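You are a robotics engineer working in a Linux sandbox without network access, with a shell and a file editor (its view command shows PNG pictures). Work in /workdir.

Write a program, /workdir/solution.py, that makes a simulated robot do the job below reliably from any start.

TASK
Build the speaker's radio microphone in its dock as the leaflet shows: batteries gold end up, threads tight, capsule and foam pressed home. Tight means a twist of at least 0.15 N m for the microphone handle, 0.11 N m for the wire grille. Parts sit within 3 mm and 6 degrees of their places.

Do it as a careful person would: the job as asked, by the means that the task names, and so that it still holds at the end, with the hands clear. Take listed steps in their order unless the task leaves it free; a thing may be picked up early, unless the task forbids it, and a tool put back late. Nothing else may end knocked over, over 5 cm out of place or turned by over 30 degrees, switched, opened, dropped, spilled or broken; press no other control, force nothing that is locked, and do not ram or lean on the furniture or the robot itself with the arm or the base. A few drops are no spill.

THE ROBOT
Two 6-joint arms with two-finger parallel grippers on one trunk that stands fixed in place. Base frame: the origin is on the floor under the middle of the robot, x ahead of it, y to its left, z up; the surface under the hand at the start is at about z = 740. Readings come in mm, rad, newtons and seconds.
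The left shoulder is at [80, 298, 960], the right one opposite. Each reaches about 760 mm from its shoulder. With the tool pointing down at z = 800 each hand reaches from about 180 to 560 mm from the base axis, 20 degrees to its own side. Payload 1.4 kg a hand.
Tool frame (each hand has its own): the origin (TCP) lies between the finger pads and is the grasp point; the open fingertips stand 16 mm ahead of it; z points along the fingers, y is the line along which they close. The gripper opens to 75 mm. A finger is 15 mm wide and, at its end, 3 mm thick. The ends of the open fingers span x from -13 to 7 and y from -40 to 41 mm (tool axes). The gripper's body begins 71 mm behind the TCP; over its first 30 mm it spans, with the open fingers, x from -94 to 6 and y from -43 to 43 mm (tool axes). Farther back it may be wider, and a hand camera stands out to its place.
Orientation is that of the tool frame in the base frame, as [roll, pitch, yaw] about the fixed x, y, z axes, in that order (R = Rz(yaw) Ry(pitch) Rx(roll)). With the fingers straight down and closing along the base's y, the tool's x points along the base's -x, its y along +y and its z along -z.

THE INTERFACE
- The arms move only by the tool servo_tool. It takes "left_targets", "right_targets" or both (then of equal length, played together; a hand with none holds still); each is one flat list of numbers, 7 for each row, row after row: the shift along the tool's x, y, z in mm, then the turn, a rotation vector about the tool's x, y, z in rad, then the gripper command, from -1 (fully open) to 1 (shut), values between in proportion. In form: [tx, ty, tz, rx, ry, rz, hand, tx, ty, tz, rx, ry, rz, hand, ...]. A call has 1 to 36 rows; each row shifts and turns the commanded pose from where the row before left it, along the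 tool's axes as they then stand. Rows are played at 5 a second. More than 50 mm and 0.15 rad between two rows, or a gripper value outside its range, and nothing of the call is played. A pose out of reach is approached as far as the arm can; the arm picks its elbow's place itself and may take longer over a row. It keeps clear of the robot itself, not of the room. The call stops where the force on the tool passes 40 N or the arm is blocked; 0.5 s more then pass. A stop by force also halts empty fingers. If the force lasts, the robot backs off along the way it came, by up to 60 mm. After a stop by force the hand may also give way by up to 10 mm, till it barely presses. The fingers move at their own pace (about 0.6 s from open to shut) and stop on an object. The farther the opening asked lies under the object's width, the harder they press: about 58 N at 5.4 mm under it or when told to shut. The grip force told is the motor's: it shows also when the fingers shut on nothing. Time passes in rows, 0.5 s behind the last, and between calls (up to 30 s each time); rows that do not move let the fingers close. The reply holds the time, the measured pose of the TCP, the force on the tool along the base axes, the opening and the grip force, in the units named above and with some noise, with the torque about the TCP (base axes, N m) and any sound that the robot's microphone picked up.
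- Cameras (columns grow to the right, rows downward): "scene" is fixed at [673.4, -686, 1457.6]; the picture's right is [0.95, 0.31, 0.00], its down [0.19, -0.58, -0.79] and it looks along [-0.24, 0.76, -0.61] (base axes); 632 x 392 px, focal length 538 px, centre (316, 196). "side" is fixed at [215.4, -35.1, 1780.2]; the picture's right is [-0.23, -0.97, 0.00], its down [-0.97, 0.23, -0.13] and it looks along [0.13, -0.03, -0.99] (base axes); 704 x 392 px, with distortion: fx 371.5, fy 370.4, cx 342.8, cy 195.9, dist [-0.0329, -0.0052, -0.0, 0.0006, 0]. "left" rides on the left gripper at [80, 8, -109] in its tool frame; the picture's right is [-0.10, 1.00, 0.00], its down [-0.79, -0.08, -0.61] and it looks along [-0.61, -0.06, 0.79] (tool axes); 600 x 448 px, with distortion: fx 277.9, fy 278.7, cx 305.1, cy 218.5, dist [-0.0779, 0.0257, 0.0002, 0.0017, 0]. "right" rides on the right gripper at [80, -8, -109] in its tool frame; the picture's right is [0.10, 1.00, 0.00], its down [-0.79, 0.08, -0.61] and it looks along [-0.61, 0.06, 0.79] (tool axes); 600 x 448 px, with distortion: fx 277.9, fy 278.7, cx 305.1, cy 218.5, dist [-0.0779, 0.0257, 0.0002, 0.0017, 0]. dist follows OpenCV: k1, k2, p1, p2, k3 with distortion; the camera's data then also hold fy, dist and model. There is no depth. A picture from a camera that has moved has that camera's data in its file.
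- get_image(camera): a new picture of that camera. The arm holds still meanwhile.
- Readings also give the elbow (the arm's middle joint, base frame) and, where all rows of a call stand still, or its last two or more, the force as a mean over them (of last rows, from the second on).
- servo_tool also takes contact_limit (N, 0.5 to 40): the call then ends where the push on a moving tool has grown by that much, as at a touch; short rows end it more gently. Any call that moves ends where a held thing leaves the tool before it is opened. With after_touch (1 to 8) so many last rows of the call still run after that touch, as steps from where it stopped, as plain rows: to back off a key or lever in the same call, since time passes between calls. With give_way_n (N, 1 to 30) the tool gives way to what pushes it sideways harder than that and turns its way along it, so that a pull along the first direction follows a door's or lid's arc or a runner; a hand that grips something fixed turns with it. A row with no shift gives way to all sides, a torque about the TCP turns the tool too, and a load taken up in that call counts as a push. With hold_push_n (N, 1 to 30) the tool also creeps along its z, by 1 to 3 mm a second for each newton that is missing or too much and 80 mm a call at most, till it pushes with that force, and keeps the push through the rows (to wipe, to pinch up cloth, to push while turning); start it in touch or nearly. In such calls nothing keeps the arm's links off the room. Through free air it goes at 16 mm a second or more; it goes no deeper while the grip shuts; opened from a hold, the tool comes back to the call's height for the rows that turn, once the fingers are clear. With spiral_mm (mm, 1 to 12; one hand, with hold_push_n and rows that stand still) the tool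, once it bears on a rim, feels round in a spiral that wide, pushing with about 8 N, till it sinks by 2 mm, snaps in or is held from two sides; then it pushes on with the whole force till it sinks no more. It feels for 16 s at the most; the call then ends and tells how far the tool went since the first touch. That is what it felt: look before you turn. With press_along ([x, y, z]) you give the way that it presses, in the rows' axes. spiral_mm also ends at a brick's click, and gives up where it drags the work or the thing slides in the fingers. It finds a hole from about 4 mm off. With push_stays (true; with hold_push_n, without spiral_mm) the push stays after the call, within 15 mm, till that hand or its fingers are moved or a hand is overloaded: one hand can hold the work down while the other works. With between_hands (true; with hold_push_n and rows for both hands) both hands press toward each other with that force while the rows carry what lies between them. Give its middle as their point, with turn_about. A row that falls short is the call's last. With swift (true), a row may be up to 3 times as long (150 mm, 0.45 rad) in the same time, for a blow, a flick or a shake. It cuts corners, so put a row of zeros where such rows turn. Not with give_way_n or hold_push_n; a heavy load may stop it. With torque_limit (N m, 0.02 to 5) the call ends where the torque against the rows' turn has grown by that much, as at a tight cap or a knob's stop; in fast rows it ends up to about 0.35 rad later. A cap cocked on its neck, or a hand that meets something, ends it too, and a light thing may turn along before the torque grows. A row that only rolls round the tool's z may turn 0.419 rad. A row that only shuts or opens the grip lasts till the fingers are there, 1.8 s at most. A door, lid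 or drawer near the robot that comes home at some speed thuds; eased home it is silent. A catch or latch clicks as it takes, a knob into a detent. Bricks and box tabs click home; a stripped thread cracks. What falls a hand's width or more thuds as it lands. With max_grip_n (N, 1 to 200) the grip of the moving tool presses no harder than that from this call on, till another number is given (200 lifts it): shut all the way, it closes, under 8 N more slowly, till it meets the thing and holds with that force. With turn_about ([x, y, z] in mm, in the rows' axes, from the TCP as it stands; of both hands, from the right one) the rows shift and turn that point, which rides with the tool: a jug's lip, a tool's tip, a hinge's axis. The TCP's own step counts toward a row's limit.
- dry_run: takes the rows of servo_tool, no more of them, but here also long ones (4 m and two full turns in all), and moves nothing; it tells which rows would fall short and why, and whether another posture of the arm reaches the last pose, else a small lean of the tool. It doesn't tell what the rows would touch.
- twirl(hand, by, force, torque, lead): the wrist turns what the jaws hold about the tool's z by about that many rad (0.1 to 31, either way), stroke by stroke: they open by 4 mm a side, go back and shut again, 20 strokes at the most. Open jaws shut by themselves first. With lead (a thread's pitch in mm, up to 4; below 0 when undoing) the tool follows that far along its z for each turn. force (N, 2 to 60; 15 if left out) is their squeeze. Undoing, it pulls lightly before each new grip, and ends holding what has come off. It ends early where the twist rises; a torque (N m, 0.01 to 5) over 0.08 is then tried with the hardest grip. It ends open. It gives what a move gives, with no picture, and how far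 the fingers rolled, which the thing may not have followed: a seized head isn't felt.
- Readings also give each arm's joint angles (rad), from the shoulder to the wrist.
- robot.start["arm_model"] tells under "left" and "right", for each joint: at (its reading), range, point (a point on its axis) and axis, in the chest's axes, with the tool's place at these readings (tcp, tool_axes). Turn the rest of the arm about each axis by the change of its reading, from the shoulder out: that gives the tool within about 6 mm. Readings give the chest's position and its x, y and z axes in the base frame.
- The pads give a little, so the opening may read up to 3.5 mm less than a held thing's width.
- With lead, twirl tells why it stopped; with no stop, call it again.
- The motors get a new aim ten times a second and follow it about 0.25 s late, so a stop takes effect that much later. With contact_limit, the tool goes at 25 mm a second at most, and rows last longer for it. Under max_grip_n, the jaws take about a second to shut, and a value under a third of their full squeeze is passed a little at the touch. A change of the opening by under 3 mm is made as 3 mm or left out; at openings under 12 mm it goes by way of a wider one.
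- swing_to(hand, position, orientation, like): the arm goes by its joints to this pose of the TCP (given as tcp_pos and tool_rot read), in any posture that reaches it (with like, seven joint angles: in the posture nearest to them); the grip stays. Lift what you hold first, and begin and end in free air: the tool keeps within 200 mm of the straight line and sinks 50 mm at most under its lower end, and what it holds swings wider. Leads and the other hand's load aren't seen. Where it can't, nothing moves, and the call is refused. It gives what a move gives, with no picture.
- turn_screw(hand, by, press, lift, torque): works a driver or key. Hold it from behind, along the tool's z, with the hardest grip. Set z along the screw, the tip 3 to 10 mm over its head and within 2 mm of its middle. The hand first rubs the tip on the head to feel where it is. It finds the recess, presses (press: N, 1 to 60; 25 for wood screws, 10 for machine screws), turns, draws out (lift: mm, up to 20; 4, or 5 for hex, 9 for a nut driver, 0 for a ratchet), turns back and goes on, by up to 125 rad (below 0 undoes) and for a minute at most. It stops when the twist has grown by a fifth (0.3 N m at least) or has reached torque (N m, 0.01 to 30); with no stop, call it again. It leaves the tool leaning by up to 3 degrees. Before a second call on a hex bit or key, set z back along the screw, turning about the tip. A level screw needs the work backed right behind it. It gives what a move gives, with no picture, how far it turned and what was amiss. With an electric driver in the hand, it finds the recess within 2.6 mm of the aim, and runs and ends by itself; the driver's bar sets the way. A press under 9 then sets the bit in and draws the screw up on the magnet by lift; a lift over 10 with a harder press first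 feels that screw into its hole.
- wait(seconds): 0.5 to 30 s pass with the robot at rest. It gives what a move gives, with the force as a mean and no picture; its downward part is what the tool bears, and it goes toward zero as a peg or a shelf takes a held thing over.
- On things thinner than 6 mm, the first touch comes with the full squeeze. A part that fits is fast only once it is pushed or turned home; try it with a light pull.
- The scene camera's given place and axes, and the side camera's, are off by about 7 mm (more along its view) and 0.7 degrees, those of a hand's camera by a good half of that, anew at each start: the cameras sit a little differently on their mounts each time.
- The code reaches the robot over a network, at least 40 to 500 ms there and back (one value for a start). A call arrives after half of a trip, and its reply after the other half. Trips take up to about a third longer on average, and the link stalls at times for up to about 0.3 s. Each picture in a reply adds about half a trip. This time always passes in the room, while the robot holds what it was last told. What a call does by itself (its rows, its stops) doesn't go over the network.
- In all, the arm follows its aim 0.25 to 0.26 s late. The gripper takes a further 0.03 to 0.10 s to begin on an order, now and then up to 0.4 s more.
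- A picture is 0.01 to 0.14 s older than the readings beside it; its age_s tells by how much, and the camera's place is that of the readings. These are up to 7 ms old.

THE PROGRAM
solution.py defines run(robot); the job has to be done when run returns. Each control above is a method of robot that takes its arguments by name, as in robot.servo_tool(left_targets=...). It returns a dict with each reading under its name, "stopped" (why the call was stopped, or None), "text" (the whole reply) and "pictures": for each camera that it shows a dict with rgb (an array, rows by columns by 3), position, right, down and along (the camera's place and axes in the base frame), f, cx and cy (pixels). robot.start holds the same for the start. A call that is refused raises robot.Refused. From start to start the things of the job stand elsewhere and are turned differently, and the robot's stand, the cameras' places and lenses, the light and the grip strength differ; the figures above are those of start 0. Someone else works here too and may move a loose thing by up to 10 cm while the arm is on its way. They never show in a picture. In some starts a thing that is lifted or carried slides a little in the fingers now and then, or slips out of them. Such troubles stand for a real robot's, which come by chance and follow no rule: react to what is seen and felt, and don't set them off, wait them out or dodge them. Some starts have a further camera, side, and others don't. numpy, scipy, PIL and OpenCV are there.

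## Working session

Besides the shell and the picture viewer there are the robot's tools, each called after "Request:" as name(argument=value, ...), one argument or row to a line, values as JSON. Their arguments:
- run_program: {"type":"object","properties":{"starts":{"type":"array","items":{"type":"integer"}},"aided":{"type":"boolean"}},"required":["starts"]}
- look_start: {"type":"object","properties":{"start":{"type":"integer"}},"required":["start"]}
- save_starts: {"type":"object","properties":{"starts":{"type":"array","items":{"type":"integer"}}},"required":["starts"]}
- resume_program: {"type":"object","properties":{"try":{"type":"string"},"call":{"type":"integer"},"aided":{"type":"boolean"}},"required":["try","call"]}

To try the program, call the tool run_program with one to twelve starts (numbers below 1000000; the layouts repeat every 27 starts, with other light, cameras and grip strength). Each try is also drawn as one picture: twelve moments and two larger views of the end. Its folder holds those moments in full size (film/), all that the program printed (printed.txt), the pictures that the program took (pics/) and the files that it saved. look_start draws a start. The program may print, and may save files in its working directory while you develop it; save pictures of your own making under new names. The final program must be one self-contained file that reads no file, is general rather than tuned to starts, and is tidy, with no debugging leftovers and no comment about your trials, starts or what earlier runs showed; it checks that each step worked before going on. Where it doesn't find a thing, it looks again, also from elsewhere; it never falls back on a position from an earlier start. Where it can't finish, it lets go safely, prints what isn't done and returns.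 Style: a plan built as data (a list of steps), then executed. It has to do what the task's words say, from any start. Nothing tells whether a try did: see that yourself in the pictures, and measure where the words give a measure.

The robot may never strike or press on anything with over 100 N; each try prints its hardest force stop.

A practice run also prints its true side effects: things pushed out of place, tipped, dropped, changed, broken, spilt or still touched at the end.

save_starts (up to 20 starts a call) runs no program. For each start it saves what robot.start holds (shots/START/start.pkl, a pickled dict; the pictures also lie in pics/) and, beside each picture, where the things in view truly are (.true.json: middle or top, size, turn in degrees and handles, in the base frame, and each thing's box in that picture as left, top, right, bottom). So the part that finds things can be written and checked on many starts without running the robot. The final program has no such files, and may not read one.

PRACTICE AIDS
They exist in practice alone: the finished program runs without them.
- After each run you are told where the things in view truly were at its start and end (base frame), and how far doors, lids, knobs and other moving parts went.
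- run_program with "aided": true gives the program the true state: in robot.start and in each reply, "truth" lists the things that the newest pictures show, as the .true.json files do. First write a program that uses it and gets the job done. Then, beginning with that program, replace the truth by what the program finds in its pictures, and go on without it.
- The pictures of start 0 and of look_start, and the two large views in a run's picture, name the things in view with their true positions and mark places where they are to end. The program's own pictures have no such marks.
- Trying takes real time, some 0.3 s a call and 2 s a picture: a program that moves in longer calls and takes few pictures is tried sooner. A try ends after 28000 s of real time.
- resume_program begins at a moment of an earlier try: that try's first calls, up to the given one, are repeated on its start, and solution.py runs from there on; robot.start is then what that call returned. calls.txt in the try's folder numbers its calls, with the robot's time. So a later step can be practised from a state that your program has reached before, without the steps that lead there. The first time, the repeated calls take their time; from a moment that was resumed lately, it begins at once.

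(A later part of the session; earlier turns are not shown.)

```bash
cd /workdir && cat src/f_arm.py src/g_cell.py
```

```text
# ---------------------------------------------------------------- an arm and its hand

MOUNTS = {'left': frame([80.2, 8., -109.4], rot([-.4963, -.5472, 1.6014])),
          'right': frame([80.2, -7.9, -108.4], rot([-.5334, -.4836, 1.4152]))}
FULL_OPENING = 75.
WEIGHTS = {'dock': 3.2, 'handle': 1.}
DEAD_BAND = np.array([3, 13, 4, 2, 3.5, 4.5]) * 1e-3
STIFFNESS = np.array([80, 80, 80, 10, 10, 10])
OFFSET_DOUBT = np.array([12, 15, 15, 60, 25, 45]) * 1e-3
SAG, SAG_DOUBT = np.array([0, 1, 1, 8, 8, 0]) * 1e-3, np.array([0, 2, 3, 6, 6, 6]) * 1e-3
SLOP = np.array([1.8, 1, 1, 1.5, 1.5, 2]) * 1e-3
LEANS = frame(R=rot([size * axis for size in (0, .015, .03, .06, .1, .15, .22, .3)
                     for axis in (*turn(Z, np.arange(8) * np.pi / 4)[:, :3, 0], Z, -Z)]))


class Setback(Exception):
    """An attempt failed in a way that another attempt may mend."""


def hand_balls(opening):
    """Spheres that fill the hand, in tool axes: x, y, z, radius."""
    balls = [(x, y, -86, 16) for x in (-79, -56, -32, -9) for y in (-28, 0, 28)]
    balls += [(-44, 0, -120, 31), (-44, 0, -160, 34), (86, 0, -117, 24)] + [(x, 0, -120, 8) for x in (5, 25, 45)]
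    for z, back, inner, r in ((13.7, -5.7, 0, 1.5), (7, -12, .2, 2.1), (-1, -19, .4, 2.7), (-11, -28, .7, 3.5),
                              (-22, -39, 1.5, 5), (-35, -51, 2.5, 7), (-50, -70, 3.6, 10), (-63, -94, 3.6, 13)):
        for x in np.linspace(back + r, 6.7 - r, 2 if z > 10 else 3 if z > -5 else 4):
            balls += [(x, side * (opening / 2 + inner + r), z, r) for side in (-1, 1)]
    return np.array(balls, float)


class Arm:
    """Joint angles `q` here are the links' true angles; `reading` is what the motors tell."""

    def __init__(self, name, start, belief):
        self.name, self.belief, self.side = name, belief, 1 if name == 'left' else -1
        self.chain = Chain(start['arm_model'][name], start['chest position'])
        self.base = Thing(belief, 'base')
        self.base.put(None, frame(self.chain.foot), [12, 10, 6, .008, .012, .002])
        self.slot = belief.enrol(self, 18)
        belief.cov[self.slot, self.slot] = np.diag(np.r_[OFFSET_DOUBT, SAG_DOUBT, SLOP] ** 2)
        self.errors, self.usual_weight = np.r_[np.zeros(6), SAG, np.zeros(6)], self.chain.weight(self.chain.at)
        self.camera = Thing(belief, 'camera')
        self.camera.put(self, MOUNTS[name], [2.5, 2.5, 4.5, .005, .005, .005])
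        self.fingers = {side: Thing(belief, 'finger', shape, frame(), self) for side, shape in FINGERS.items()}
        self.palm = Thing(belief, 'palm', PALM, frame(), self)
        self.reading, self.camera_offsets, self.woods = self.chain.at, [], []
        self.load, self.grip, self.opening = None, None, FULL_OPENING
        self.read(start)
        self.has_crept(start['pictures'][name])
        self.aim, self.lag, self.droop, self.adrift = self.reading, np.zeros(6), np.zeros(6), False

    def read(self, reply):
        name = self.name
        self.width, self.force = reply[name + '_gripper_width'], np.array(reply[name + '_force'])
        self.twist = reply[name + '_ft_torque'][2]
        self.told = frame(reply[name + '_tcp_pos'], Rotation.from_euler('xyz', reply[name + '_tool_rot']).as_matrix())
        for side, thing in self.fingers.items():
            thing.pose = frame([0, side * self.width / 2, 0])
        joints, finer = np.array(reply[name + '_joint angles'])[JOINTS], self.chain.ik(self.told)
        self.moved_to(finer if np.abs(finer - joints).max() < .01 else joints)

    def holds(self):
        """Tells whether the fingers stand about as far apart as what they were shut on is wide."""
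        return -self.grip.give < self.width - self.grip.width < 5

    def miss(self, goal):
        """How far the hand is off a goal, mm; with a load it is the foot of that which counts, and less so its height."""
        if self.load:
            return norm(unstep(inv(goal @ self.load.pose) @ self.load.world()) * [1, 1, .4, 45, 45, 25])
        return norm(unstep(inv(goal) @ self.pose) * [1, 1, 1, 60, 60, 40])

    def has_crept(self, data):
        """Tells from the camera's place whether the arm has crept since the last reading."""
        axes = rot(rotvec(np.transpose([data['right'], data['down'], data['along']])))
        told = frame(data['position'], axes) @ inv(MOUNTS[self.name])
        self.camera_offsets.append((told - self.told)[:3, 3])
        told = frame(-np.median(self.camera_offsets, 0)) @ told
        return norm(unstep(inv(self.told) @ told) * [1, 1, 1, 150, 150, 150]) > 1.3

    def moved_to(self, reading):
        """The slop in the joints is drawn anew, the more so the farther they went."""
        keep, slop = np.ones(len(self.belief.cov)), np.arange(self.slot.stop - 6, self.slot.stop)
        moved = np.abs(reading - self.reading).max()
        keep[slop] = np.exp(-moved / .4 - min(moved / .05, .15))
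        self.errors = self.errors * keep[self.slot]
        self.belief.cov *= np.outer(keep, keep)
        self.belief.cov[slop, slop] += (1 - keep[slop] ** 2) * SLOP ** 2
        self.reading, self.weight = reading, self.chain.weight(reading) - self.usual_weight
        self.correct(np.zeros(len(keep)))

    def error(self, weight):
        return self.errors[:6] + self.errors[6:12] * weight + self.errors[12:]

    def correct(self, change):
        self.errors = self.errors + change[self.slot]
        self.q = self.reading + self.error(self.weight)
        self.stand = self.base.pose @ frame(-self.chain.foot)
        self.pose, self.twists = self.fk(self.q), adjoint(self.stand) @ self.chain.twists(self.q)

    def world(self):
        return self.pose

    def jacobian(self):
        J = self.base.jacobian()
        J[:, self.slot] = np.c_[self.twists, self.twists * self.weight, self.twists]
        return J

    def fk(self, q):
        return self.stand @ self.chain.fk(q)

    def ik(self, T):
        return self.chain.ik(inv(self.stand) @ T)

    def room(self, q):
        return self.chain.room(q - self.errors[:6])

    def reach(self, T):
        """The joint angles for a tool pose, which is leant a little if it lies just out of reach."""
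        q = self.ik(frame(T[:3, 3]) @ LEANS @ frame(R=T[:3, :3]))
        fine = self.room(q) > .005
        if not fine.any():
            raise Setback(f'the {self.name} hand does not reach')
        return q[fine.argmax()]

    def balls(self, q, opening):
        """Centres of the spheres that fill the hand and the links, and their radii."""
        chain, hand = self.chain, hand_balls(opening)
        L, P = [self.stand @ T for T in chain.links(q)], chain.points
        limbs = [(3, chain.wrist + 62 * chain.axes[4], 42), (3, P[3], 52)]
        limbs += [(2, P[2] + t * (P[3] - P[2]), 42) for t in (0, .25, .5, .75)]
        limbs += [(1, P[1] + t * (P[2] - P[1]), 42) for t in (-.15, .1, .35, .6)]
        centres = np.concatenate([apply(L[5] @ chain.tool, hand[:, :3]),
                                  np.stack([apply(L[k], c) for k, c, _ in limbs], -2)], -2)
        return centres, np.r_[hand[:, 3], [r for _, _, r in limbs]]

    def load_points(self):
        return apply(self.load.pose, self.load.shape.skin) if self.load else None

    def strain(self, q, push):
        """How far the aims must lie off the joints to bear the load and to push with that force, N."""
        tool = self.chain.fk(q)
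        pose, middle = (tool @ self.load.pose, self.load.shape.middle) if self.load else (tool, np.zeros(3))
        lift = WEIGHTS.get(self.load and self.load.name, 0) * Z
        wrench = np.r_[lift + push, np.cross(apply(pose, middle), lift) + np.cross(pose[:3, 3], push)]
        return self.chain.twists(q).T @ wrench / 1000 / STIFFNESS

    def aims(self, path, pace=1., push=0.):
        """The motors' aims, row by row, along a path of joint angles, with friction and droop allowed for.

        `push` is a force downward, or a force vector for each point of the path. The straighter the elbow, the
        longer the arm creeps on, so the last aim is held for that long.
        """
        out, at, lag = [], self.reading, self.lag
        pushes = np.broadcast_to(push if np.ndim(push) else -push * Z, (len(path), 3))
        for q, push in zip(path, pushes):
            goal = q - self.error(self.chain.weight(q) - self.usual_weight)
            lag = np.where(np.abs(goal - at) > .0025, DEAD_BAND * np.sign(goal - at), lag)
            first, last = out[-1] if out else self.aim, goal + lag + self.droop + self.strain(goal, push)
            T = self.chain.fk(np.linspace(first, last, 9))
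            shift = norm(np.diff(T[:, :3, 3], axis=0)).max() * 8
            angle = norm(rotvec((inv(T[:-1]) @ T[1:])[:, :3, :3])).max() * 8
            out += list(np.linspace(first, last, int(max(shift / 40, angle / .135) / pace) + 2)[1:])
            at = goal
        creep = int(min(1.2 / (at[2] - STRAIGHT) ** 2 - .8, 12))
        return np.array(out + out[-1:] * creep), lag

    def rows(self, poses):
        grip = float(np.clip(1 - 2 * self.opening / FULL_OPENING, -1, 1))
        return [[*map(float, unstep(inv(a) @ b)), grip] for a, b in zip(poses, poses[1:])]
# ---------------------------------------------------------------- the robot at its table

PARTS = ['dock', 'barrel', 'battery', 'battery', 'handle', 'six-sided ring', 'channel ring', 'capsule', 'grille', 'foam']
FIXTURES = ['cell holder', 'capsule holder']
SHELF = block(250, 920, 790, 865, 45)


class Cell:
    """Moves the arms clear of what is known, and keeps the belief up to date from pictures."""

    def __init__(self, robot):
        self.robot, self.belief = robot, Belief()
        self.arms = [Arm(name, robot.start, self.belief) for name in ('left', 'right')]
        self.things = [Thing(self.belief, name, SHAPES[name]) for name in PARTS + FIXTURES]
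        self.low, self.high = np.array([150., -450.]), np.array([480., 450.])
        self.reply, self.heard, self.active = robot.start, '', self.arms[0]

    def other(self, arm):
        return self.arms[arm is self.arms[0]]

    def known(self):
        return [t for t in self.things if t.known]

    def stack(self):
        return [t for t in self.known() if t.name == 'dock' or t.stacked]

    def call(self, control, **arguments):
        try:
            self.reply = getattr(self.robot, control)(**arguments)
        except self.robot.Refused as refusal:
            raise Setback(f'a call was refused: {refusal}') from None
        self.heard += str(self.reply.get('heard', ''))
        for arm in self.arms:
            arm.read(self.reply)
        return self.reply

    def play(self, arm, rows, **options):
        """Plays rows; tells why they stopped, or None."""
        self.active = arm
        for i in range(0, len(rows), 36):
            flat = [number for row in rows[i:i + 36] for number in row]
            stopped = self.call('servo_tool', **{arm.name + '_targets': flat}, **options)['stopped']
            if stopped:
                arm.aim, arm.adrift = arm.reading, True
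                return stopped
        return None

    def anchor(self, arm):
        """A stop leaves the commanded pose in doubt; a swing to where the arm stands sets it anew."""
        arm.aim, arm.droop, arm.adrift = arm.reading, np.zeros(6), False
        self.call('swing_to', hand=arm.name, position=arm.told[:3, 3].tolist(), like=np.insert(arm.aim, 2, 0).tolist(),
                  orientation=Rotation.from_matrix(arm.told[:3, :3]).as_euler('xyz').tolist())

    def follow(self, arm, path, pace=1., free=True, push=0., **options):
        """Moves along joint angles. In free air, what the arm misses its goal by is learnt as droop."""
        aims, lag = arm.aims(path, pace, push)
        stopped = self.play(arm, arm.rows(arm.chain.fk(np.vstack([arm.aim, aims]))), **options)
        arm.lag = lag
        if not stopped:
            arm.aim = aims[-1]
            miss = path[-1] - arm.q
            if free and np.abs(miss).max() > .2:
                arm.aim, arm.adrift = arm.reading, True
                raise Setback(f'the {arm.name} arm did not arrive')
            if free and arm.force[2] < 4:
                arm.droop = np.clip(arm.droop + np.where(np.abs(miss) > .012, .9, .4) * miss, -.06, .06)
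        elif 'torque' not in stopped:
            raise Setback(f'the {arm.name} arm was stopped: {stopped}')
        return stopped

    def slide(self, arm, goal, pace=1., **options):
        """Moves the tool along a straight line."""
        start = arm.world()
        swing = rotvec(goal[:3, :3] @ start[:3, :3].T)
        t = np.linspace(0, 1, int(max(norm((goal - start)[:3, 3]) / 20, norm(swing) / .2)) + 2)[1:, None]
        poses = frame(start[:3, 3] + t * (goal - start)[:3, 3], rot(t * swing) @ start[:3, :3])
        return self.follow(arm, [arm.reach(T) for T in poses], pace, **options)

    def settle(self, arm, goal, within=1.5, tries=3):
        for _ in range(tries):
            if arm.miss(goal) > within:
                self.follow(arm, [arm.reach(goal)])

    def open(self, arm, opening):
        arm.opening, arm.grip = min(opening, FULL_OPENING), None
        self.play(arm, arm.rows([frame()] * 2))

    def clasp(self, arm, grip):
        arm.opening, arm.grip = 0, grip
        self.play(arm, arm.rows([frame()] * 2), max_grip_n=grip.force)

    def clearance(self, arm, q, opening, ignore=(), load=None, alone=False):
        """The least gap, mm, between the arm in each posture and everything else; `load` is points in tool axes."""
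        P, r = arm.balls(q, opening)
        hand, own = slice(0, len(r) - 10), slice(len(r) - 4, len(r))
        gaps = [(norm(P[:, hand, None] - P[:, None, own]) - r[hand, None] - r[own]).min((1, 2))]
        if load is not None:
            P, r = np.concatenate([apply(arm.fk(q), load), P], 1), np.r_[np.zeros(len(load)), r]
        if not alone:
            other = self.other(arm)
            Q, s = other.balls(other.q, other.width)
            Q, s, big = Q[s > 9], s[s > 9], r > 9
            gaps.append((norm(P[:, big, None] - Q) - r[big, None] - s).min((1, 2)) - 25)
        x, y, height = P[..., 0], P[..., 1], P[..., 2] - TABLE
        beside = np.maximum(self.low[1] - y, y - self.high[1])
        field = np.min([(self.high[0] + 15 + .7 * height - x) * .8, np.maximum(60 - beside, height - 90)], 0)
        gaps += [(field - r).min(1), (SHELF.gap(P) - r)[:, :-4].min(1)]
        gaps.append((height - r * np.where(r > 4, 1.4, 1))[:, r > 0].min(1) * 2 + 6)
        for thing in self.things:
            if thing.known and thing not in ignore and thing is not arm.load:
                gaps.append((thing.shape.gap(apply(inv(thing.world()), P)) - r).min(1))
        return np.min(gaps, 0)

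    def back_off(self, arm):
        """Lifts the hand straight up till it and its load are clear."""
        Q = arm.ik(raised(arm.world(), np.arange(0, 130, 10)))
        Q = Q[np.cumprod(arm.room(Q) > -.02) > 0]
        if len(Q) > 1:
            clear = self.clearance(arm, Q, arm.width, load=arm.load_points()) > 15
            self.follow(arm, Q[:max(clear.argmax() if clear.any() else len(Q), 2) + 1], .4, free=False)

    def route(self, arm, goal):
        """The shortest clear way by the joints to that posture, over up to two stops."""
        start, opening, load = arm.q, max(arm.width, arm.opening), arm.load_points()
        stops = []
        for q in (start, goal):
            T = arm.fk(q)
            inward = unit((arm.base.pose[:3, 3] - T[:3, 3]) * [1, 1, 0])
            stops += [arm.ik(frame(up * Z + back * inward) @ T)
                      for up, back in ((50, 0), (110, 0), (170, 0), (0, 70), (70, 70), (140, 140), (50, -60))]
            stops += [np.r_[q[0], *bends, np.pi / 2, q[5]] for bends in ((0, 1.7, 1.35), (.1, 1.25, 1.1), (.5, .85, .8))]
        stops = [q for q in stops if arm.room(q) > .02]
        ways = [[]] + [[a] for a in stops] + [[a, b] for a in stops for b in stops if a is not b]
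        ways = [np.array([start, *way, goal]) for way in ways]
        ends = self.clearance(arm, np.array([start, goal]), opening, load=load)
        best, best_slack = None, -np.inf
        for way in sorted(ways, key=lambda w: norm(np.diff(w, axis=0) * [1, 1, 1, .6, .6, .3]).sum()):
            Q = np.vstack([np.linspace(a, b, int(np.abs((b - a) * [1, 1, 1, .6, .6, .4]).max() / .04) + 2)
                           for a, b in zip(way, way[1:])])
            P = arm.fk(Q)[:, :3, 3]
            need = np.min([0 * P[:, 0] + 30, *(ends[i] - 3 + .2 * norm(P - P[i]) for i in (0, -1))], 0)
            slack = (self.clearance(arm, Q, opening, load=load) - need).min()
            if load is not None:
                L = apply(arm.fk(Q), load)
                overhang = self.low[0] - 15 - L[..., 0].mean(1).min()
                slack = min(slack, (L[..., 2].min(1) - TABLE - need + 10).min(), -min(overhang / 10, 10))
            if slack > best_slack:
                best, best_slack = way[1:], slack
            if slack >= 0:
                break
        if best_slack < -12:
            raise Setback(f'the {arm.name} arm has no clear way')
        return best

    def travel(self, arm, goal):
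        if arm.adrift:
            self.anchor(arm)
        self.follow(arm, self.route(arm, goal), .45 if arm.load else 1)

    def park(self, arm):
        goal = arm.ik(frame(arm.base.pose[:3, 3] * [1, 1, 0] + 1010 * Z) @ turn(Z, .9 * arm.side) @ frame(240 * X) @ DOWN)
        if np.abs(goal - arm.q).max() > .2:
            self.travel(arm, goal)

    def bodies(self):
        return self.things + [body for arm in self.arms for body in (arm.palm, *arm.fingers.values())]

    def look(self, arm):
        """Takes a picture and fuses all that is recognised in it."""
        for _ in range(4):
            data = self.robot.get_image(camera=arm.name)['pictures'][arm.name]
            if not arm.has_crept(data):
                break
            self.call('wait', seconds=.5)
        view = View(Picture(data, arm.woods), arm.camera, self.bodies())
        if not arm.load:
            for thing in arm.fingers.values():
                fit = view.fit(thing)
                if fit and fit.score > .6:
                    view.adopt(thing, fit)
        view.align(self.things)
        for thing in sorted(self.known(), key=lambda t: -t.shape.size / norm(apply(view.placed(t), t.shape.middle))):
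            view.track(thing)
        return view
```

```bash
cd /workdir && cat src/h_finding.py src/i_planning.py
```

```text
# ---------------------------------------------------------------- finding things

SURVEY = [(290, 330, 980, 0, 0), (420, 340, 980, 15, 25), (440, 190, 960, -40, 28),
          (400, 30, 950, -15, 25), (280, 30, 960, -55, 0), (270, 170, 970, 15, -3)]
SLOPES = {'dock': [0], 'barrel': [0, 90, 180], 'battery': [0, 90, 180], 'handle': [90, 0, 180], 'six-sided ring': [0],
          'channel ring': [0], 'capsule': [90, 180, 0], 'grille': [0, 79], 'foam': [0, 90], 'cell holder': [0], 'capsule holder': [0]}
REVERSIBLE = ['barrel', 'battery', 'handle', 'capsule']
DEPTH = 220
Sighting = namedtuple('Sighting', 'score name view pixel attitude')


def resting(shape, place, attitude=np.eye(4)):
    """The pose on the table with that attitude and the shape's middle over `place`."""
    lowest = apply(attitude, shape.points - shape.middle)[:, 2].min()
    return frame([*place[:2], TABLE - lowest]) @ attitude @ frame(-shape.middle)


def attitudes(name):
    """The ways in which a thing may rest on the table, each as a list of its turns."""
    folds = SHAPES[name].folds
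    for slope in np.radians(SLOPES[name]):
        if np.sin(slope) < .01:
            yield turn(Z, np.radians(np.arange(0, 360 / folds, 12) if folds else [0])) @ turn(Y, slope)
        else:
            rolls = turn(Z, np.radians([0, 45, 90, 135] if folds else [0]))
            yield (turn(Z, np.radians(np.arange(0, 360, 15)))[:, None] @ turn(Y, slope) @ rolls).reshape(-1, 4, 4)


class Finder(Cell):
    """Finds things as patches of their colour that nothing known explains, and vets each find in other pictures."""

    def missing(self):
        return [t for t in self.things if t.pose is None]

    def recall(self, view):
        view.camera.parent.moved_to(view.reading)

    def under(self, view, pixel, shape, attitude):
        """The resting pose whose middle shows at that pixel."""
        C = view.camera.world()
        ray = C[:3, :3] @ view.picture.ray(pixel)
        drop = apply(resting(shape, (0, 0), attitude), shape.middle)[2] - C[2, 3]
        return resting(shape, C[:3, 3] + ray * drop / min(ray[2], -.05), attitude)

    def explained(self, view):
        """The pixels that known things and the hands cover."""
        mask = np.zeros(view.picture.classes.shape, np.uint8)
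        for body in view.bodies:
            for solid in body.shape.solids if body.known else ():
                P = apply(view.placed(body), solid.points)
                P = P[P[:, 2] > .5 * norm(P[:, :2])]
                if len(P) > 2:
                    cv2.fillConvexPoly(mask, cv2.convexHull(np.round(view.picture.pixel(P)).astype(np.int32)), 1)
        return cv2.dilate(mask, np.ones((5, 5), np.uint8)) > 0

    def patches(self, view, name, free):
        """The middles of the patches that have about the colour and size of that thing."""
        shape, pic, C = SHAPES[name], view.picture, view.camera.world()
        mask = (np.isin(pic.classes, shape.colours[shape.colours != OTHER]) & free).astype(np.uint8)
        mask = cv2.morphologyEx(mask, cv2.MORPH_CLOSE, np.ones((3, 3), np.uint8))
        if shape.radius > 20:
            mask = cv2.morphologyEx(mask, cv2.MORPH_OPEN, np.ones((3, 3), np.uint8))
        for u, v, w, h, area in cv2.connectedComponentsWithStats(mask)[2][1:]:
            if area >= 20:
                pixel = np.array([u + (w - 1) / 2, v + (h - 1) / 2])
                middle = apply(self.under(view, pixel, shape, frame()), shape.middle)
                corners = unit(pic.ray(pixel + np.array([[-w, 0], [w, 0], [0, -h], [0, h]]) / 2))
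                span = norm(corners[::2] - corners[1::2]).max() * norm(middle - C[:3, 3])
                if 120 < middle[0] < 820 and abs(middle[1]) < 620 and .7 < span / shape.size < 2.6:
                    yield pixel

    def sight(self, view, name, pixel):
        """The resting pose of that thing which fits best round a pixel."""
        shape, to_camera, found = SHAPES[name], inv(view.camera.world()), []
        for rank, turns in enumerate(attitudes(name)):
            W = self.under(view, pixel, shape, turns[0])
            blockers, middle, tries = view.blockers(shape, to_camera @ W), apply(W, shape.middle), []
            reach = int(min(3 + .35 * shape.size * view.picture.focal[0] / apply(to_camera, middle)[2], 25))
            for attitude in turns:
                line = view.outline(shape, to_camera @ frame(middle) @ attitude @ frame(-shape.middle), blockers, 4)
                if line and line.share > .5:
                    tries.append((*view.search(line.pixels, line.normals, (reach / 3.5) ** 2 * np.eye(2)), attitude))
            for shift, _, attitude in sorted(tries, key=lambda t: -t[1])[:3]:
                W = self.under(view, pixel + shift, shape, attitude)
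                A = adjoint(inv(W) @ frame(apply(W, shape.middle)))
                fit = view.fit_shape(shape, to_camera @ W, blockers, A * np.square([3, 3, 5, .05, .05, .15]) @ A.T)
                if fit and fit.count > 20:
                    found.append(Sighting(fit.score * fit.share ** .5 * .93 ** rank, name, view,
                                          view.picture.pixel(apply(to_camera @ W @ step(fit.step), shape.middle)), attitude))
        return max(found, key=lambda s: s.score, default=None)

    def vet(self, thing, sighting, views):
        """Takes a sighting into the belief, whichever way round fits better, if most pictures bear it out."""
        before, view = self.belief.snapshot(), sighting.view
        best, best_score = before, 0
        for attitude in (sighting.attitude, sighting.attitude @ DOWN)[:1 + (thing.name in REVERSIBLE)]:
            self.belief.restore(before)
            thing.lay(self.under(view, sighting.pixel, thing.shape, attitude), 60, .2)
            view.pin(thing, sighting.pixel, 2)
            scores = []
            for other in sorted(views, key=lambda v: (v.camera is not view.camera, norm(v.reading - view.reading))):
                self.recall(other)
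                other.track(thing)
                if other.shows(thing):
                    scores.append(other.seen[thing].score)
            if np.sum(np.array(scores) > .5) >= max(2, .55 * len(scores)) and np.mean(scores) > best_score:
                best, best_score = self.belief.snapshot(), np.mean(scores)
        self.belief.restore(best)

    def hunt(self, views):
        """Looks for all missing things in those pictures."""
        sightings = []
        for view in views:
            self.recall(view)
            free = ~self.explained(view)
            for name in dict.fromkeys(t.name for t in self.missing()):
                sightings += [self.sight(view, name, pixel) for pixel in self.patches(view, name, free)]
        vetted = []
        for s in sorted((s for s in sightings if s and s.score > .4), key=lambda s: -s.score):
            thing = next((t for t in self.missing() if t.name == s.name), None)
            if thing and vetted.count(thing) < 6:
                self.recall(s.view)
                middles = [apply(s.view.placed(t), t.shape.middle) for t in self.known()]
                if all(norm(np.cross(m, unit(s.view.picture.ray(s.pixel)))) > 12 for m in middles):
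                    vetted.append(thing)
                    self.vet(thing, s, views)
        for arm in self.arms:
            arm.read(self.reply)

    def sweep(self, shift=(0, 0, 0), yaw=0):
        """Pictures of the whole table from both hands."""
        views = []
        for arm in self.arms:
            self.park(self.other(arm))
            arm.opening = FULL_OPENING
            for x, y, z, heading, tilt in SURVEY:
                q = arm.ik(frame(np.add([x, y * arm.side, z], shift)) @ turn(Z, np.radians(heading + yaw) * arm.side)
                           @ turn(Y, -np.radians(tilt)) @ DOWN)
                if arm.room(q) > .02 and self.clearance(arm, q[None], FULL_OPENING)[0] > 20:
                    self.travel(arm, q)
                    views.append(self.look(arm))
        return views

    def measure_field(self, views):
        """The field is where the things stand, widened to both sides as far as the table shows bare wood."""
        known = self.known()
        middles = np.array([t.middle()[:2] for t in known])
        self.low, self.high = middles.min(0), middles.max(0)
        self.high[0] = max(t.middle()[0] + t.shape.radius * (t.pose[2, 2] > .9) for t in known)
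        xs, ys = np.arange(self.low[0], self.low[0] + DEPTH, 6), np.arange(-480, 480, 6)
        P = np.stack(np.meshgrid(xs, ys, [TABLE]), -1).reshape(-1, 3)
        bare = np.min([t.shape.gap(apply(inv(t.world()), P)) for t in known], 0) < 12
        for view in views:
            self.recall(view)
            Q = apply(inv(view.camera.world()), P)
            uv = view.picture.pixel(Q)
            bare |= (Q[:, 2] > .7 * norm(Q[:, :2])) & view.picture.inside(uv) & (view.picture.class_at(uv) == WOOD)
        ends = np.r_[-480, ys[bare.reshape(len(ys), -1).mean(1) < .9], 480]
        self.low[1] = min(self.low[1], ends[ends < self.low[1]].max(initial=-480) + 12)
        self.high[1] = max(self.high[1], ends[ends > self.high[1]].min(initial=480) - 12)
        for arm in self.arms:
            arm.read(self.reply)

    def survey(self, views=()):
        """Looks the table over, and again from other places as long as a part is missing."""
        views = list(views)
        for shift, yaw in (((0, 0, 0), 0), ((25, 40, -15), 30), ((25, -40, -15), -25)):
            if any(t.name in PARTS for t in self.missing()):
                views += self.sweep(shift, yaw)
                for _ in range(2):
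                    self.hunt(views)
        return views

    def inspect(self, place):
        """Pictures of a place from as different sides as the nearer arm can take."""
        arm = min(self.arms, key=lambda arm: norm(place - arm.base.pose[:3, 3]))
        self.park(self.other(arm))
        arm.opening = FULL_OPENING
        T = SPINS[::2, None, None] @ turn(Y, np.radians([0, -20, -40]))[:, None] @ DOWN @ SPINS[::6] @ frame(-140 * Z)
        Q = arm.ik(frame(place) @ T.reshape(-1, 4, 4))
        Q = Q[arm.room(Q) > .05]
        Q = Q[self.clearance(arm, Q, FULL_OPENING) > 25] if len(Q) else Q
        eyes = apply(arm.fk(Q), arm.camera.pose[:3, 3])
        novelty, views = 100 + norm((eyes - place)[:, :2]) / 2, []
        for _ in range(3 * (len(Q) > 0)):
            i = (novelty - 15 * norm(Q - arm.q)).argmax()
            novelty = np.minimum(novelty, norm(eyes - eyes[i]))
            self.travel(arm, Q[i])
            views.append(self.look(arm))
        return views

    def review(self, place):
        """Looks at a place, forgets the things that are not where they were, and seeks them."""
        views, doubted = self.inspect(place), []
        for thing in self.known():
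            scores = [v.seen[thing].score for v in views if v.shows(thing)]
            if scores and np.median(scores) < .45:
                doubted.append((thing, thing.parent, thing.pose))
                thing.pose = None
        for _ in range(2):
            self.hunt(views)
        self.survey(views)
        for thing, parent, pose in doubted:
            if thing.pose is None and (parent or thing.name not in PARTS[1:]):
                thing.put(parent, pose, [1, 1, 1, .02, .02, .1])
            elif parent or thing.name != 'dock' or len(self.stack()) == 1:
                thing.done = False
# ---------------------------------------------------------------- choosing grasps

PITCHES = np.radians([0, 7, -7, *range(15, 136, 15), *range(-15, -136, -15)])
PAD_SPOTS = [(0, 0), (0, 6), (0, 11), (2, 13), (-2, 13)]
HOP = 7.
Hold = namedtuple('Hold', 'pose cost slant')
Grip = namedtuple('Grip', 'width give force holds leeway', defaults=[2.2])
Goal = namedtuple('Goal', 'pose rise')
Grasps = namedtuple('Grasps', 'poses cost slant grip opening')
Choice = namedtuple('Choice', 'cost arm grasp grip opening direct')


def across(*heights):
    return [Hold(frame(h * Z) @ turn(Y, pitch) @ DOWN @ frame([-x, 0, -ahead]), ahead / 12 + .1 * i, abs(pitch))
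            for i, h in enumerate(heights) for pitch in PITCHES for x, ahead in PAD_SPOTS]


def endwise(length):
    return [Hold(frame(length / 2 * Z) @ turn(X, side * np.pi / 2) @ frame([-x, 0, -ahead]), 4 + ahead / 12, np.pi)
            for side in (-1, 1) for x, ahead in PAD_SPOTS]


def by_wall(radius):
    """One fingertip in the bore, only half way down, so that the ring can start onto the neck."""
    return [Hold(frame([0, side * radius, 4.6 + 3 * abs(pitch)]) @ turn(Y, pitch) @ DOWN @ frame([1, 0, -15.2]), 0, abs(pitch))
            for side in (-1, 1) for pitch in np.radians([0, -7, 7, -15])]


# A part is joined in its first grip, slanted by SLANTS at most; a second grip only serves to shift it on the table.
GRIPS = {
    'dock': [Grip(62, 5, 58, across(24))],
    'barrel': [Grip(36, 5, 45, across(56, 42))],
    'battery': [Grip(13.4, 4, 25, across(42, 28)), Grip(50, 5, 15, endwise(50))],
    'handle': [Grip(38, 5, 58, across(66, 45))],
    'six-sided ring': [Grip(8, 6, 10, by_wall(18), 1.2), Grip(44, 16, 4, across(5))],
    'channel ring': [Grip(39.7, 5, 15, across(5))],
    'capsule': [Grip(22.4, 4, 45, across(20)), Grip(32, 5, 20, endwise(32))],
    'grille': [Grip(47.4, 6, 40, across(27))],
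    'foam': [Grip(58.5, 20, 3, across(20))],
}
SLANTS = {'dock': .9, 'barrel': .7, 'battery': .7, 'handle': 1.6, 'six-sided ring': .3, 'channel ring': .6,
          'capsule': 1.6, 'grille': .6, 'foam': .8}


def grasps(name, grip, spare):
    """Tool poses on a part, by spin and kind, with the cost of each and each kind's slant to the part's axis."""
    shape, opening = SHAPES[name], min(grip.width + spare, FULL_OPENING)
    G, cost, slant = (np.array(column) for column in zip(*grip.holds))
    balls = hand_balls(opening + 7 * (shape.folds == 6))
    clear = ((shape.gap(apply(G, balls[:, :3])) - balls[:, 3]).min(1) > 1) | (G[:, 1, 3] ** 2 > 100) & (shape.folds == 6)
    on_flats = (np.arange(24) % 4 == 2) | (shape.folds != 6)
    return Grasps(SPINS[:, None] @ G[clear], np.where(on_flats[:, None], cost[clear], np.inf), slant[clear], grip, opening)


def headroom(shape, W, T):
    """How far the hand must rise from T for its fingertips to clear a shape at W."""
    top = apply(W, shape.skin)[..., 2].max(-1)
    return np.maximum(top - apply(T, [[-6, 0, 15], [7, 0, 15]])[..., 2].min(-1) + 14, 40)


def sunk(T, opening):
    """How far the hand would reach into the table at each tool pose."""
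    balls = hand_balls(opening)
    lowest = (T[..., 2, :3] @ balls[:, :3].T - balls[:, 3] * np.where(balls[:, 3] > 4, 1.5, 1)).min(-1)
    return TABLE + .4 - lowest - T[..., 2, 3]


class Planner(Finder):
    """Finds the hand and grasp that bring a part to its goal, by way of the table where no single grasp serves."""

    def strain(self, arm, T, rise, opening):
        """A cost for working at each tool pose and `rise` above it; endless where that cannot be done."""
        fine = (sunk(T, opening) <= 0) & (T[..., 2, 2] < .05)
        T, rise = T[fine], np.broadcast_to(rise, fine.shape)[fine]
        cost = np.full(fine.shape, np.inf)
        if len(T):
            room = np.minimum(arm.room(arm.ik(T)), arm.room(arm.ik(raised(T, rise))))
            tight = 8 * np.maximum(.15 - room, 0) + 300 * np.maximum(.045 - room, 0)
            cost[fine] = np.where(room > .006, tight + 2 * (1 + T[:, 2, 2]), np.inf)
        return cost

    def crowding(self, arm, T, rise, opening, own=(), close=()):
        """A cost for the nearness of things on the way down to each tool pose; fingers may come near `close` ones."""
        gap = np.full(len(T), np.inf)
        for share in (0, .5, 1):
            q = np.nan_to_num(arm.ik(raised(T, share * np.asarray(rise))))
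            gap = np.minimum(gap, self.clearance(arm, q, opening, [*own, *close], alone=True))
        balls = hand_balls(opening)
        for thing in close:
            if thing not in own:
                gaps = thing.shape.gap(apply(inv(thing.world()) @ raised(T, 3), balls[:, :3])) - balls[:, 3]
                gap = np.minimum(gap, (gaps + np.where(balls[:, 3] < 4, 3, -3)).min(1).clip(max=5) * 3 - 6)
        return np.where(gap > 0, np.maximum(14 - gap, 0) / 5 + 3 * np.maximum(4 - gap, 0), np.inf)

    def workable(self, arm, T, rise, opening, own=(), close=()):
        cost = self.strain(arm, T, rise, opening)
        fine = np.isfinite(cost)
        if fine.any():
            cost[fine] += self.crowding(arm, T[fine], np.broadcast_to(rise, fine.shape)[fine], opening, own, close)
        return cost

    def free_spots(self, thing, margin):
        """Places on the table among the things, with the gap that a thing's middle would have there."""
        xs = np.arange(self.low[0] + margin / 6, min(self.high[0] - margin, self.low[0] + DEPTH), 12)
        ys = np.arange(self.low[1] + margin, self.high[1] - margin, 12)
        P = np.stack(np.meshgrid(xs, ys, [TABLE + 5]), -1).reshape(-1, 3)
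        others = [t for t in self.known() if t is not thing and not t.parent]
        gaps = [norm((P - t.middle())[:, :2]) - t.shape.radius - 45 * (t.name == 'dock')
                if t.pose[2, 2] > .9 and t.name in PARTS else t.shape.gap(apply(inv(t.pose), P)) for t in others]
        return P, np.min(gaps, 0)

    def way_stations(self, thing):
        """Poses in which a part may be set down to be taken anew, upright or lying, each with a cost."""
        P, gap = self.free_spots(thing, 25)
        gap = gap - max(thing.shape.size, 30)
        reach = np.sort([norm((P - arm.base.pose[:3, 3])[:, :2]) for arm in self.arms], 0)
        cost = np.maximum(45 - gap, 0) / 12 + np.maximum(reach[1] - 430, 0) / 120 + np.abs(reach[0] - 380) / 150
        cost[gap < 8] = np.inf
        stations, upright = [], thing.world()[2, 2] > .9
        for rank in range(8):
            i = cost.argmin()
            if np.isfinite(cost[i]):
                extra = max(45 - gap[i], 0) / 12
                stations.append((resting(thing.shape, P[i]), extra))
                if rank < 3 and 90 in SLOPES[thing.name]:
                    stations += [(resting(thing.shape, P[i], spin @ turn(Y, np.pi / 2)), extra + 1 + 9 * upright)
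                                 for spin in SPINS[::3]]
                cost[norm(P - P[i]) < 70] = np.inf
        return stations

    def strains(self, thing, pose, grasp):
        """By arm, spin and kind of grasp, the cost of holding the part at that pose."""
        T = pose @ grasp.poses
        return np.array([self.strain(arm, T, headroom(thing.shape, pose, T), grasp.opening) for arm in self.arms])

    def finishes(self, thing, goal, grasp):
        """Likewise for its goal, where it may be turned about its axis as its seat allows."""
        slant, T = SLANTS[thing.name], goal.pose @ grasp.poses
        rise, fit = np.maximum(headroom(thing.shape, goal.pose, T), goal.rise), grasp.slant <= slant
        cost = np.full((2, *rise.shape), np.inf)
        for a, arm in enumerate(self.arms):
            cost[a][:, fit] = self.workable(arm, T[:, fit], rise[:, fit], grasp.grip.width + 8, [thing], self.stack())
        cost += 4 * (grasp.slant / slant) ** 2
        return np.minimum(cost, np.roll(cost, 12, 1)) if thing.name == 'barrel' else cost.min(1, keepdims=True)

    def detours(self, thing, goal):
        """The way stations, each with the cost of going on from there to the goal."""
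        stations, grasp = self.way_stations(thing), grasps(thing.name, GRIPS[thing.name][0], 16)
        onward = end = self.finishes(thing, goal, grasp).min(1, keepdims=True)
        there = [self.strains(thing, pose, grasp).min(1, keepdims=True) + extra for pose, extra in stations]
        for _ in range(2):
            rest = [(cost + grasp.cost.min(0) + onward).min() + HOP for cost in there]
            onward = np.min([end] + [cost + r for cost, r in zip(there, rest)], 0)
        return [(pose, extra + r) for (pose, extra), r in zip(stations, rest) if np.isfinite(r)]

    def cheapest(self, thing, grasp, onward, best, direct):
        """Improves on a choice if one of these grasps, with that cost of going on, can."""
        W, near = thing.world(), self.stack() if thing.parent else ()
        for arm, total in zip(self.arms, self.strains(thing, W, grasp) + grasp.cost + onward):
            order = np.argsort(total, None)
            for first in range(0, len(order), 100):
                i = np.unravel_index(order[first:first + 100], total.shape)
                if total[i][0] < best.cost:
                    T = W @ grasp.poses[i]
                    cost = total[i] + self.crowding(arm, T, headroom(thing.shape, W, T), grasp.opening, [thing], near)
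                    if cost.min() < best.cost:
                        best = Choice(cost.min(), arm, grasp.poses[i][cost.argmin()], grasp.grip, grasp.opening, direct)
        return best

    def choose(self, thing, goal=None):
        """The best way to take a part for that goal or, with none, to set it aside; and where it may be set down."""
        kinds = [(grasps(thing.name, grip, spare), penalty) for grip in GRIPS[thing.name] for spare, penalty in ((20, 0), (9, 4))]
        best, stations = Choice(np.inf, None, None, None, None, False), []
        for grasp, penalty in kinds[:2] if goal else ():
            if best.cost > penalty + 2:
                best = self.cheapest(thing, grasp, self.finishes(thing, goal, grasp) + penalty, best, True)
        if best.cost > HOP + 2:
            stations = self.detours(thing, goal) if goal else self.way_stations(thing)
            for grasp, penalty in kinds if stations else ():
                if best.cost > HOP + penalty + 2:
                    onward = [self.strains(thing, pose, grasp).min(1, keepdims=True) + rest for pose, rest in stations]
                    best = self.cheapest(thing, grasp, np.min(onward, 0) + penalty, best, False)
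        return best, stations

    def hindrance(self, thing, goal, cost):
        """A loose part without which this one could be taken at a much lower cost."""
        loose = [t for t in self.known() if t.name in PARTS[1:] and t is not thing and not t.parent]
        for other in sorted(loose, key=lambda t: norm(t.middle() - thing.middle()))[:3]:
            pose, other.pose = other.pose, None
            freed = self.choose(thing, goal)[0].cost
            other.pose = pose
            if freed + HOP + 3 < cost and self.choose(other)[0].cost < 10:
                return other
        return None

    def shadow(self, thing, P):
        """What it would cost to fetch a part with the microphone standing at each of those places."""
        grip = GRIPS[thing.name][-(thing.shape.folds == 6)]
        grasp, costs = grasps(thing.name, grip, 12), [np.full(len(P), 40)]
        T = thing.world() @ grasp.poses
        for arm in self.arms:
            hop = np.clip((norm((P - arm.base.pose[:3, 3])[:, :2]) - 420) / 100, 0, 1)
            cost = self.strain(arm, T, 40, grasp.opening) + grasp.cost
            fine = np.flatnonzero(np.isfinite(cost))
            fine = fine[::len(fine) // 150 + 1]
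            if len(fine):
                poses, askew = T.reshape(-1, 4, 4)[fine], grasp.slant[fine % T.shape[1]] > SLANTS[thing.name]
                cost = cost.ravel()[fine] + self.crowding(arm, poses, 40, grasp.opening, [thing, self.things[0]])
                centres, r = arm.balls(arm.ik(poses), grasp.opening)
                for C, c, regrasp in zip(centres[:, r > 6], cost, askew):
                    width = np.where(C[:, 2] - r[r > 6] < TABLE + 25, 56, 28) + r[r > 6] - 300 * (C[:, 2] > TABLE + 270)
                    gap = (norm(P[:, None, :2] - C[:, :2]) - width).min(1)
                    costs.append(c + np.where(gap > 4, np.maximum(30 - gap, 0) / 10, 30) + HOP * np.maximum(hop, regrasp))
        return np.min(costs, 0)

    def site(self, dock):
        """Where the dock should stand: in good reach from above, and out of the way to the other parts."""
        P, gap = self.free_spots(dock, 56)
        P, gap = np.vstack([P[gap > 64], dock.middle()]), np.r_[gap[gap > 64], 100]
        reach = np.min([norm((P - arm.base.pose[:3, 3])[:, :2]) for arm in self.arms], 0)
        cost = np.maximum(reach - 330, 0) ** 2 / 400 + np.maximum(270 - reach, 0) / 5
        cost += np.maximum(90 - gap, 0) / 10 + np.maximum(290 - P[:, 0], 0) / 8
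        cost[:-1] += HOP
        for thing in self.known():
            if thing.name in PARTS[1:]:
                cost += self.shadow(thing, P)
        return frame([*P[cost.argmin(), :2], TABLE])
```

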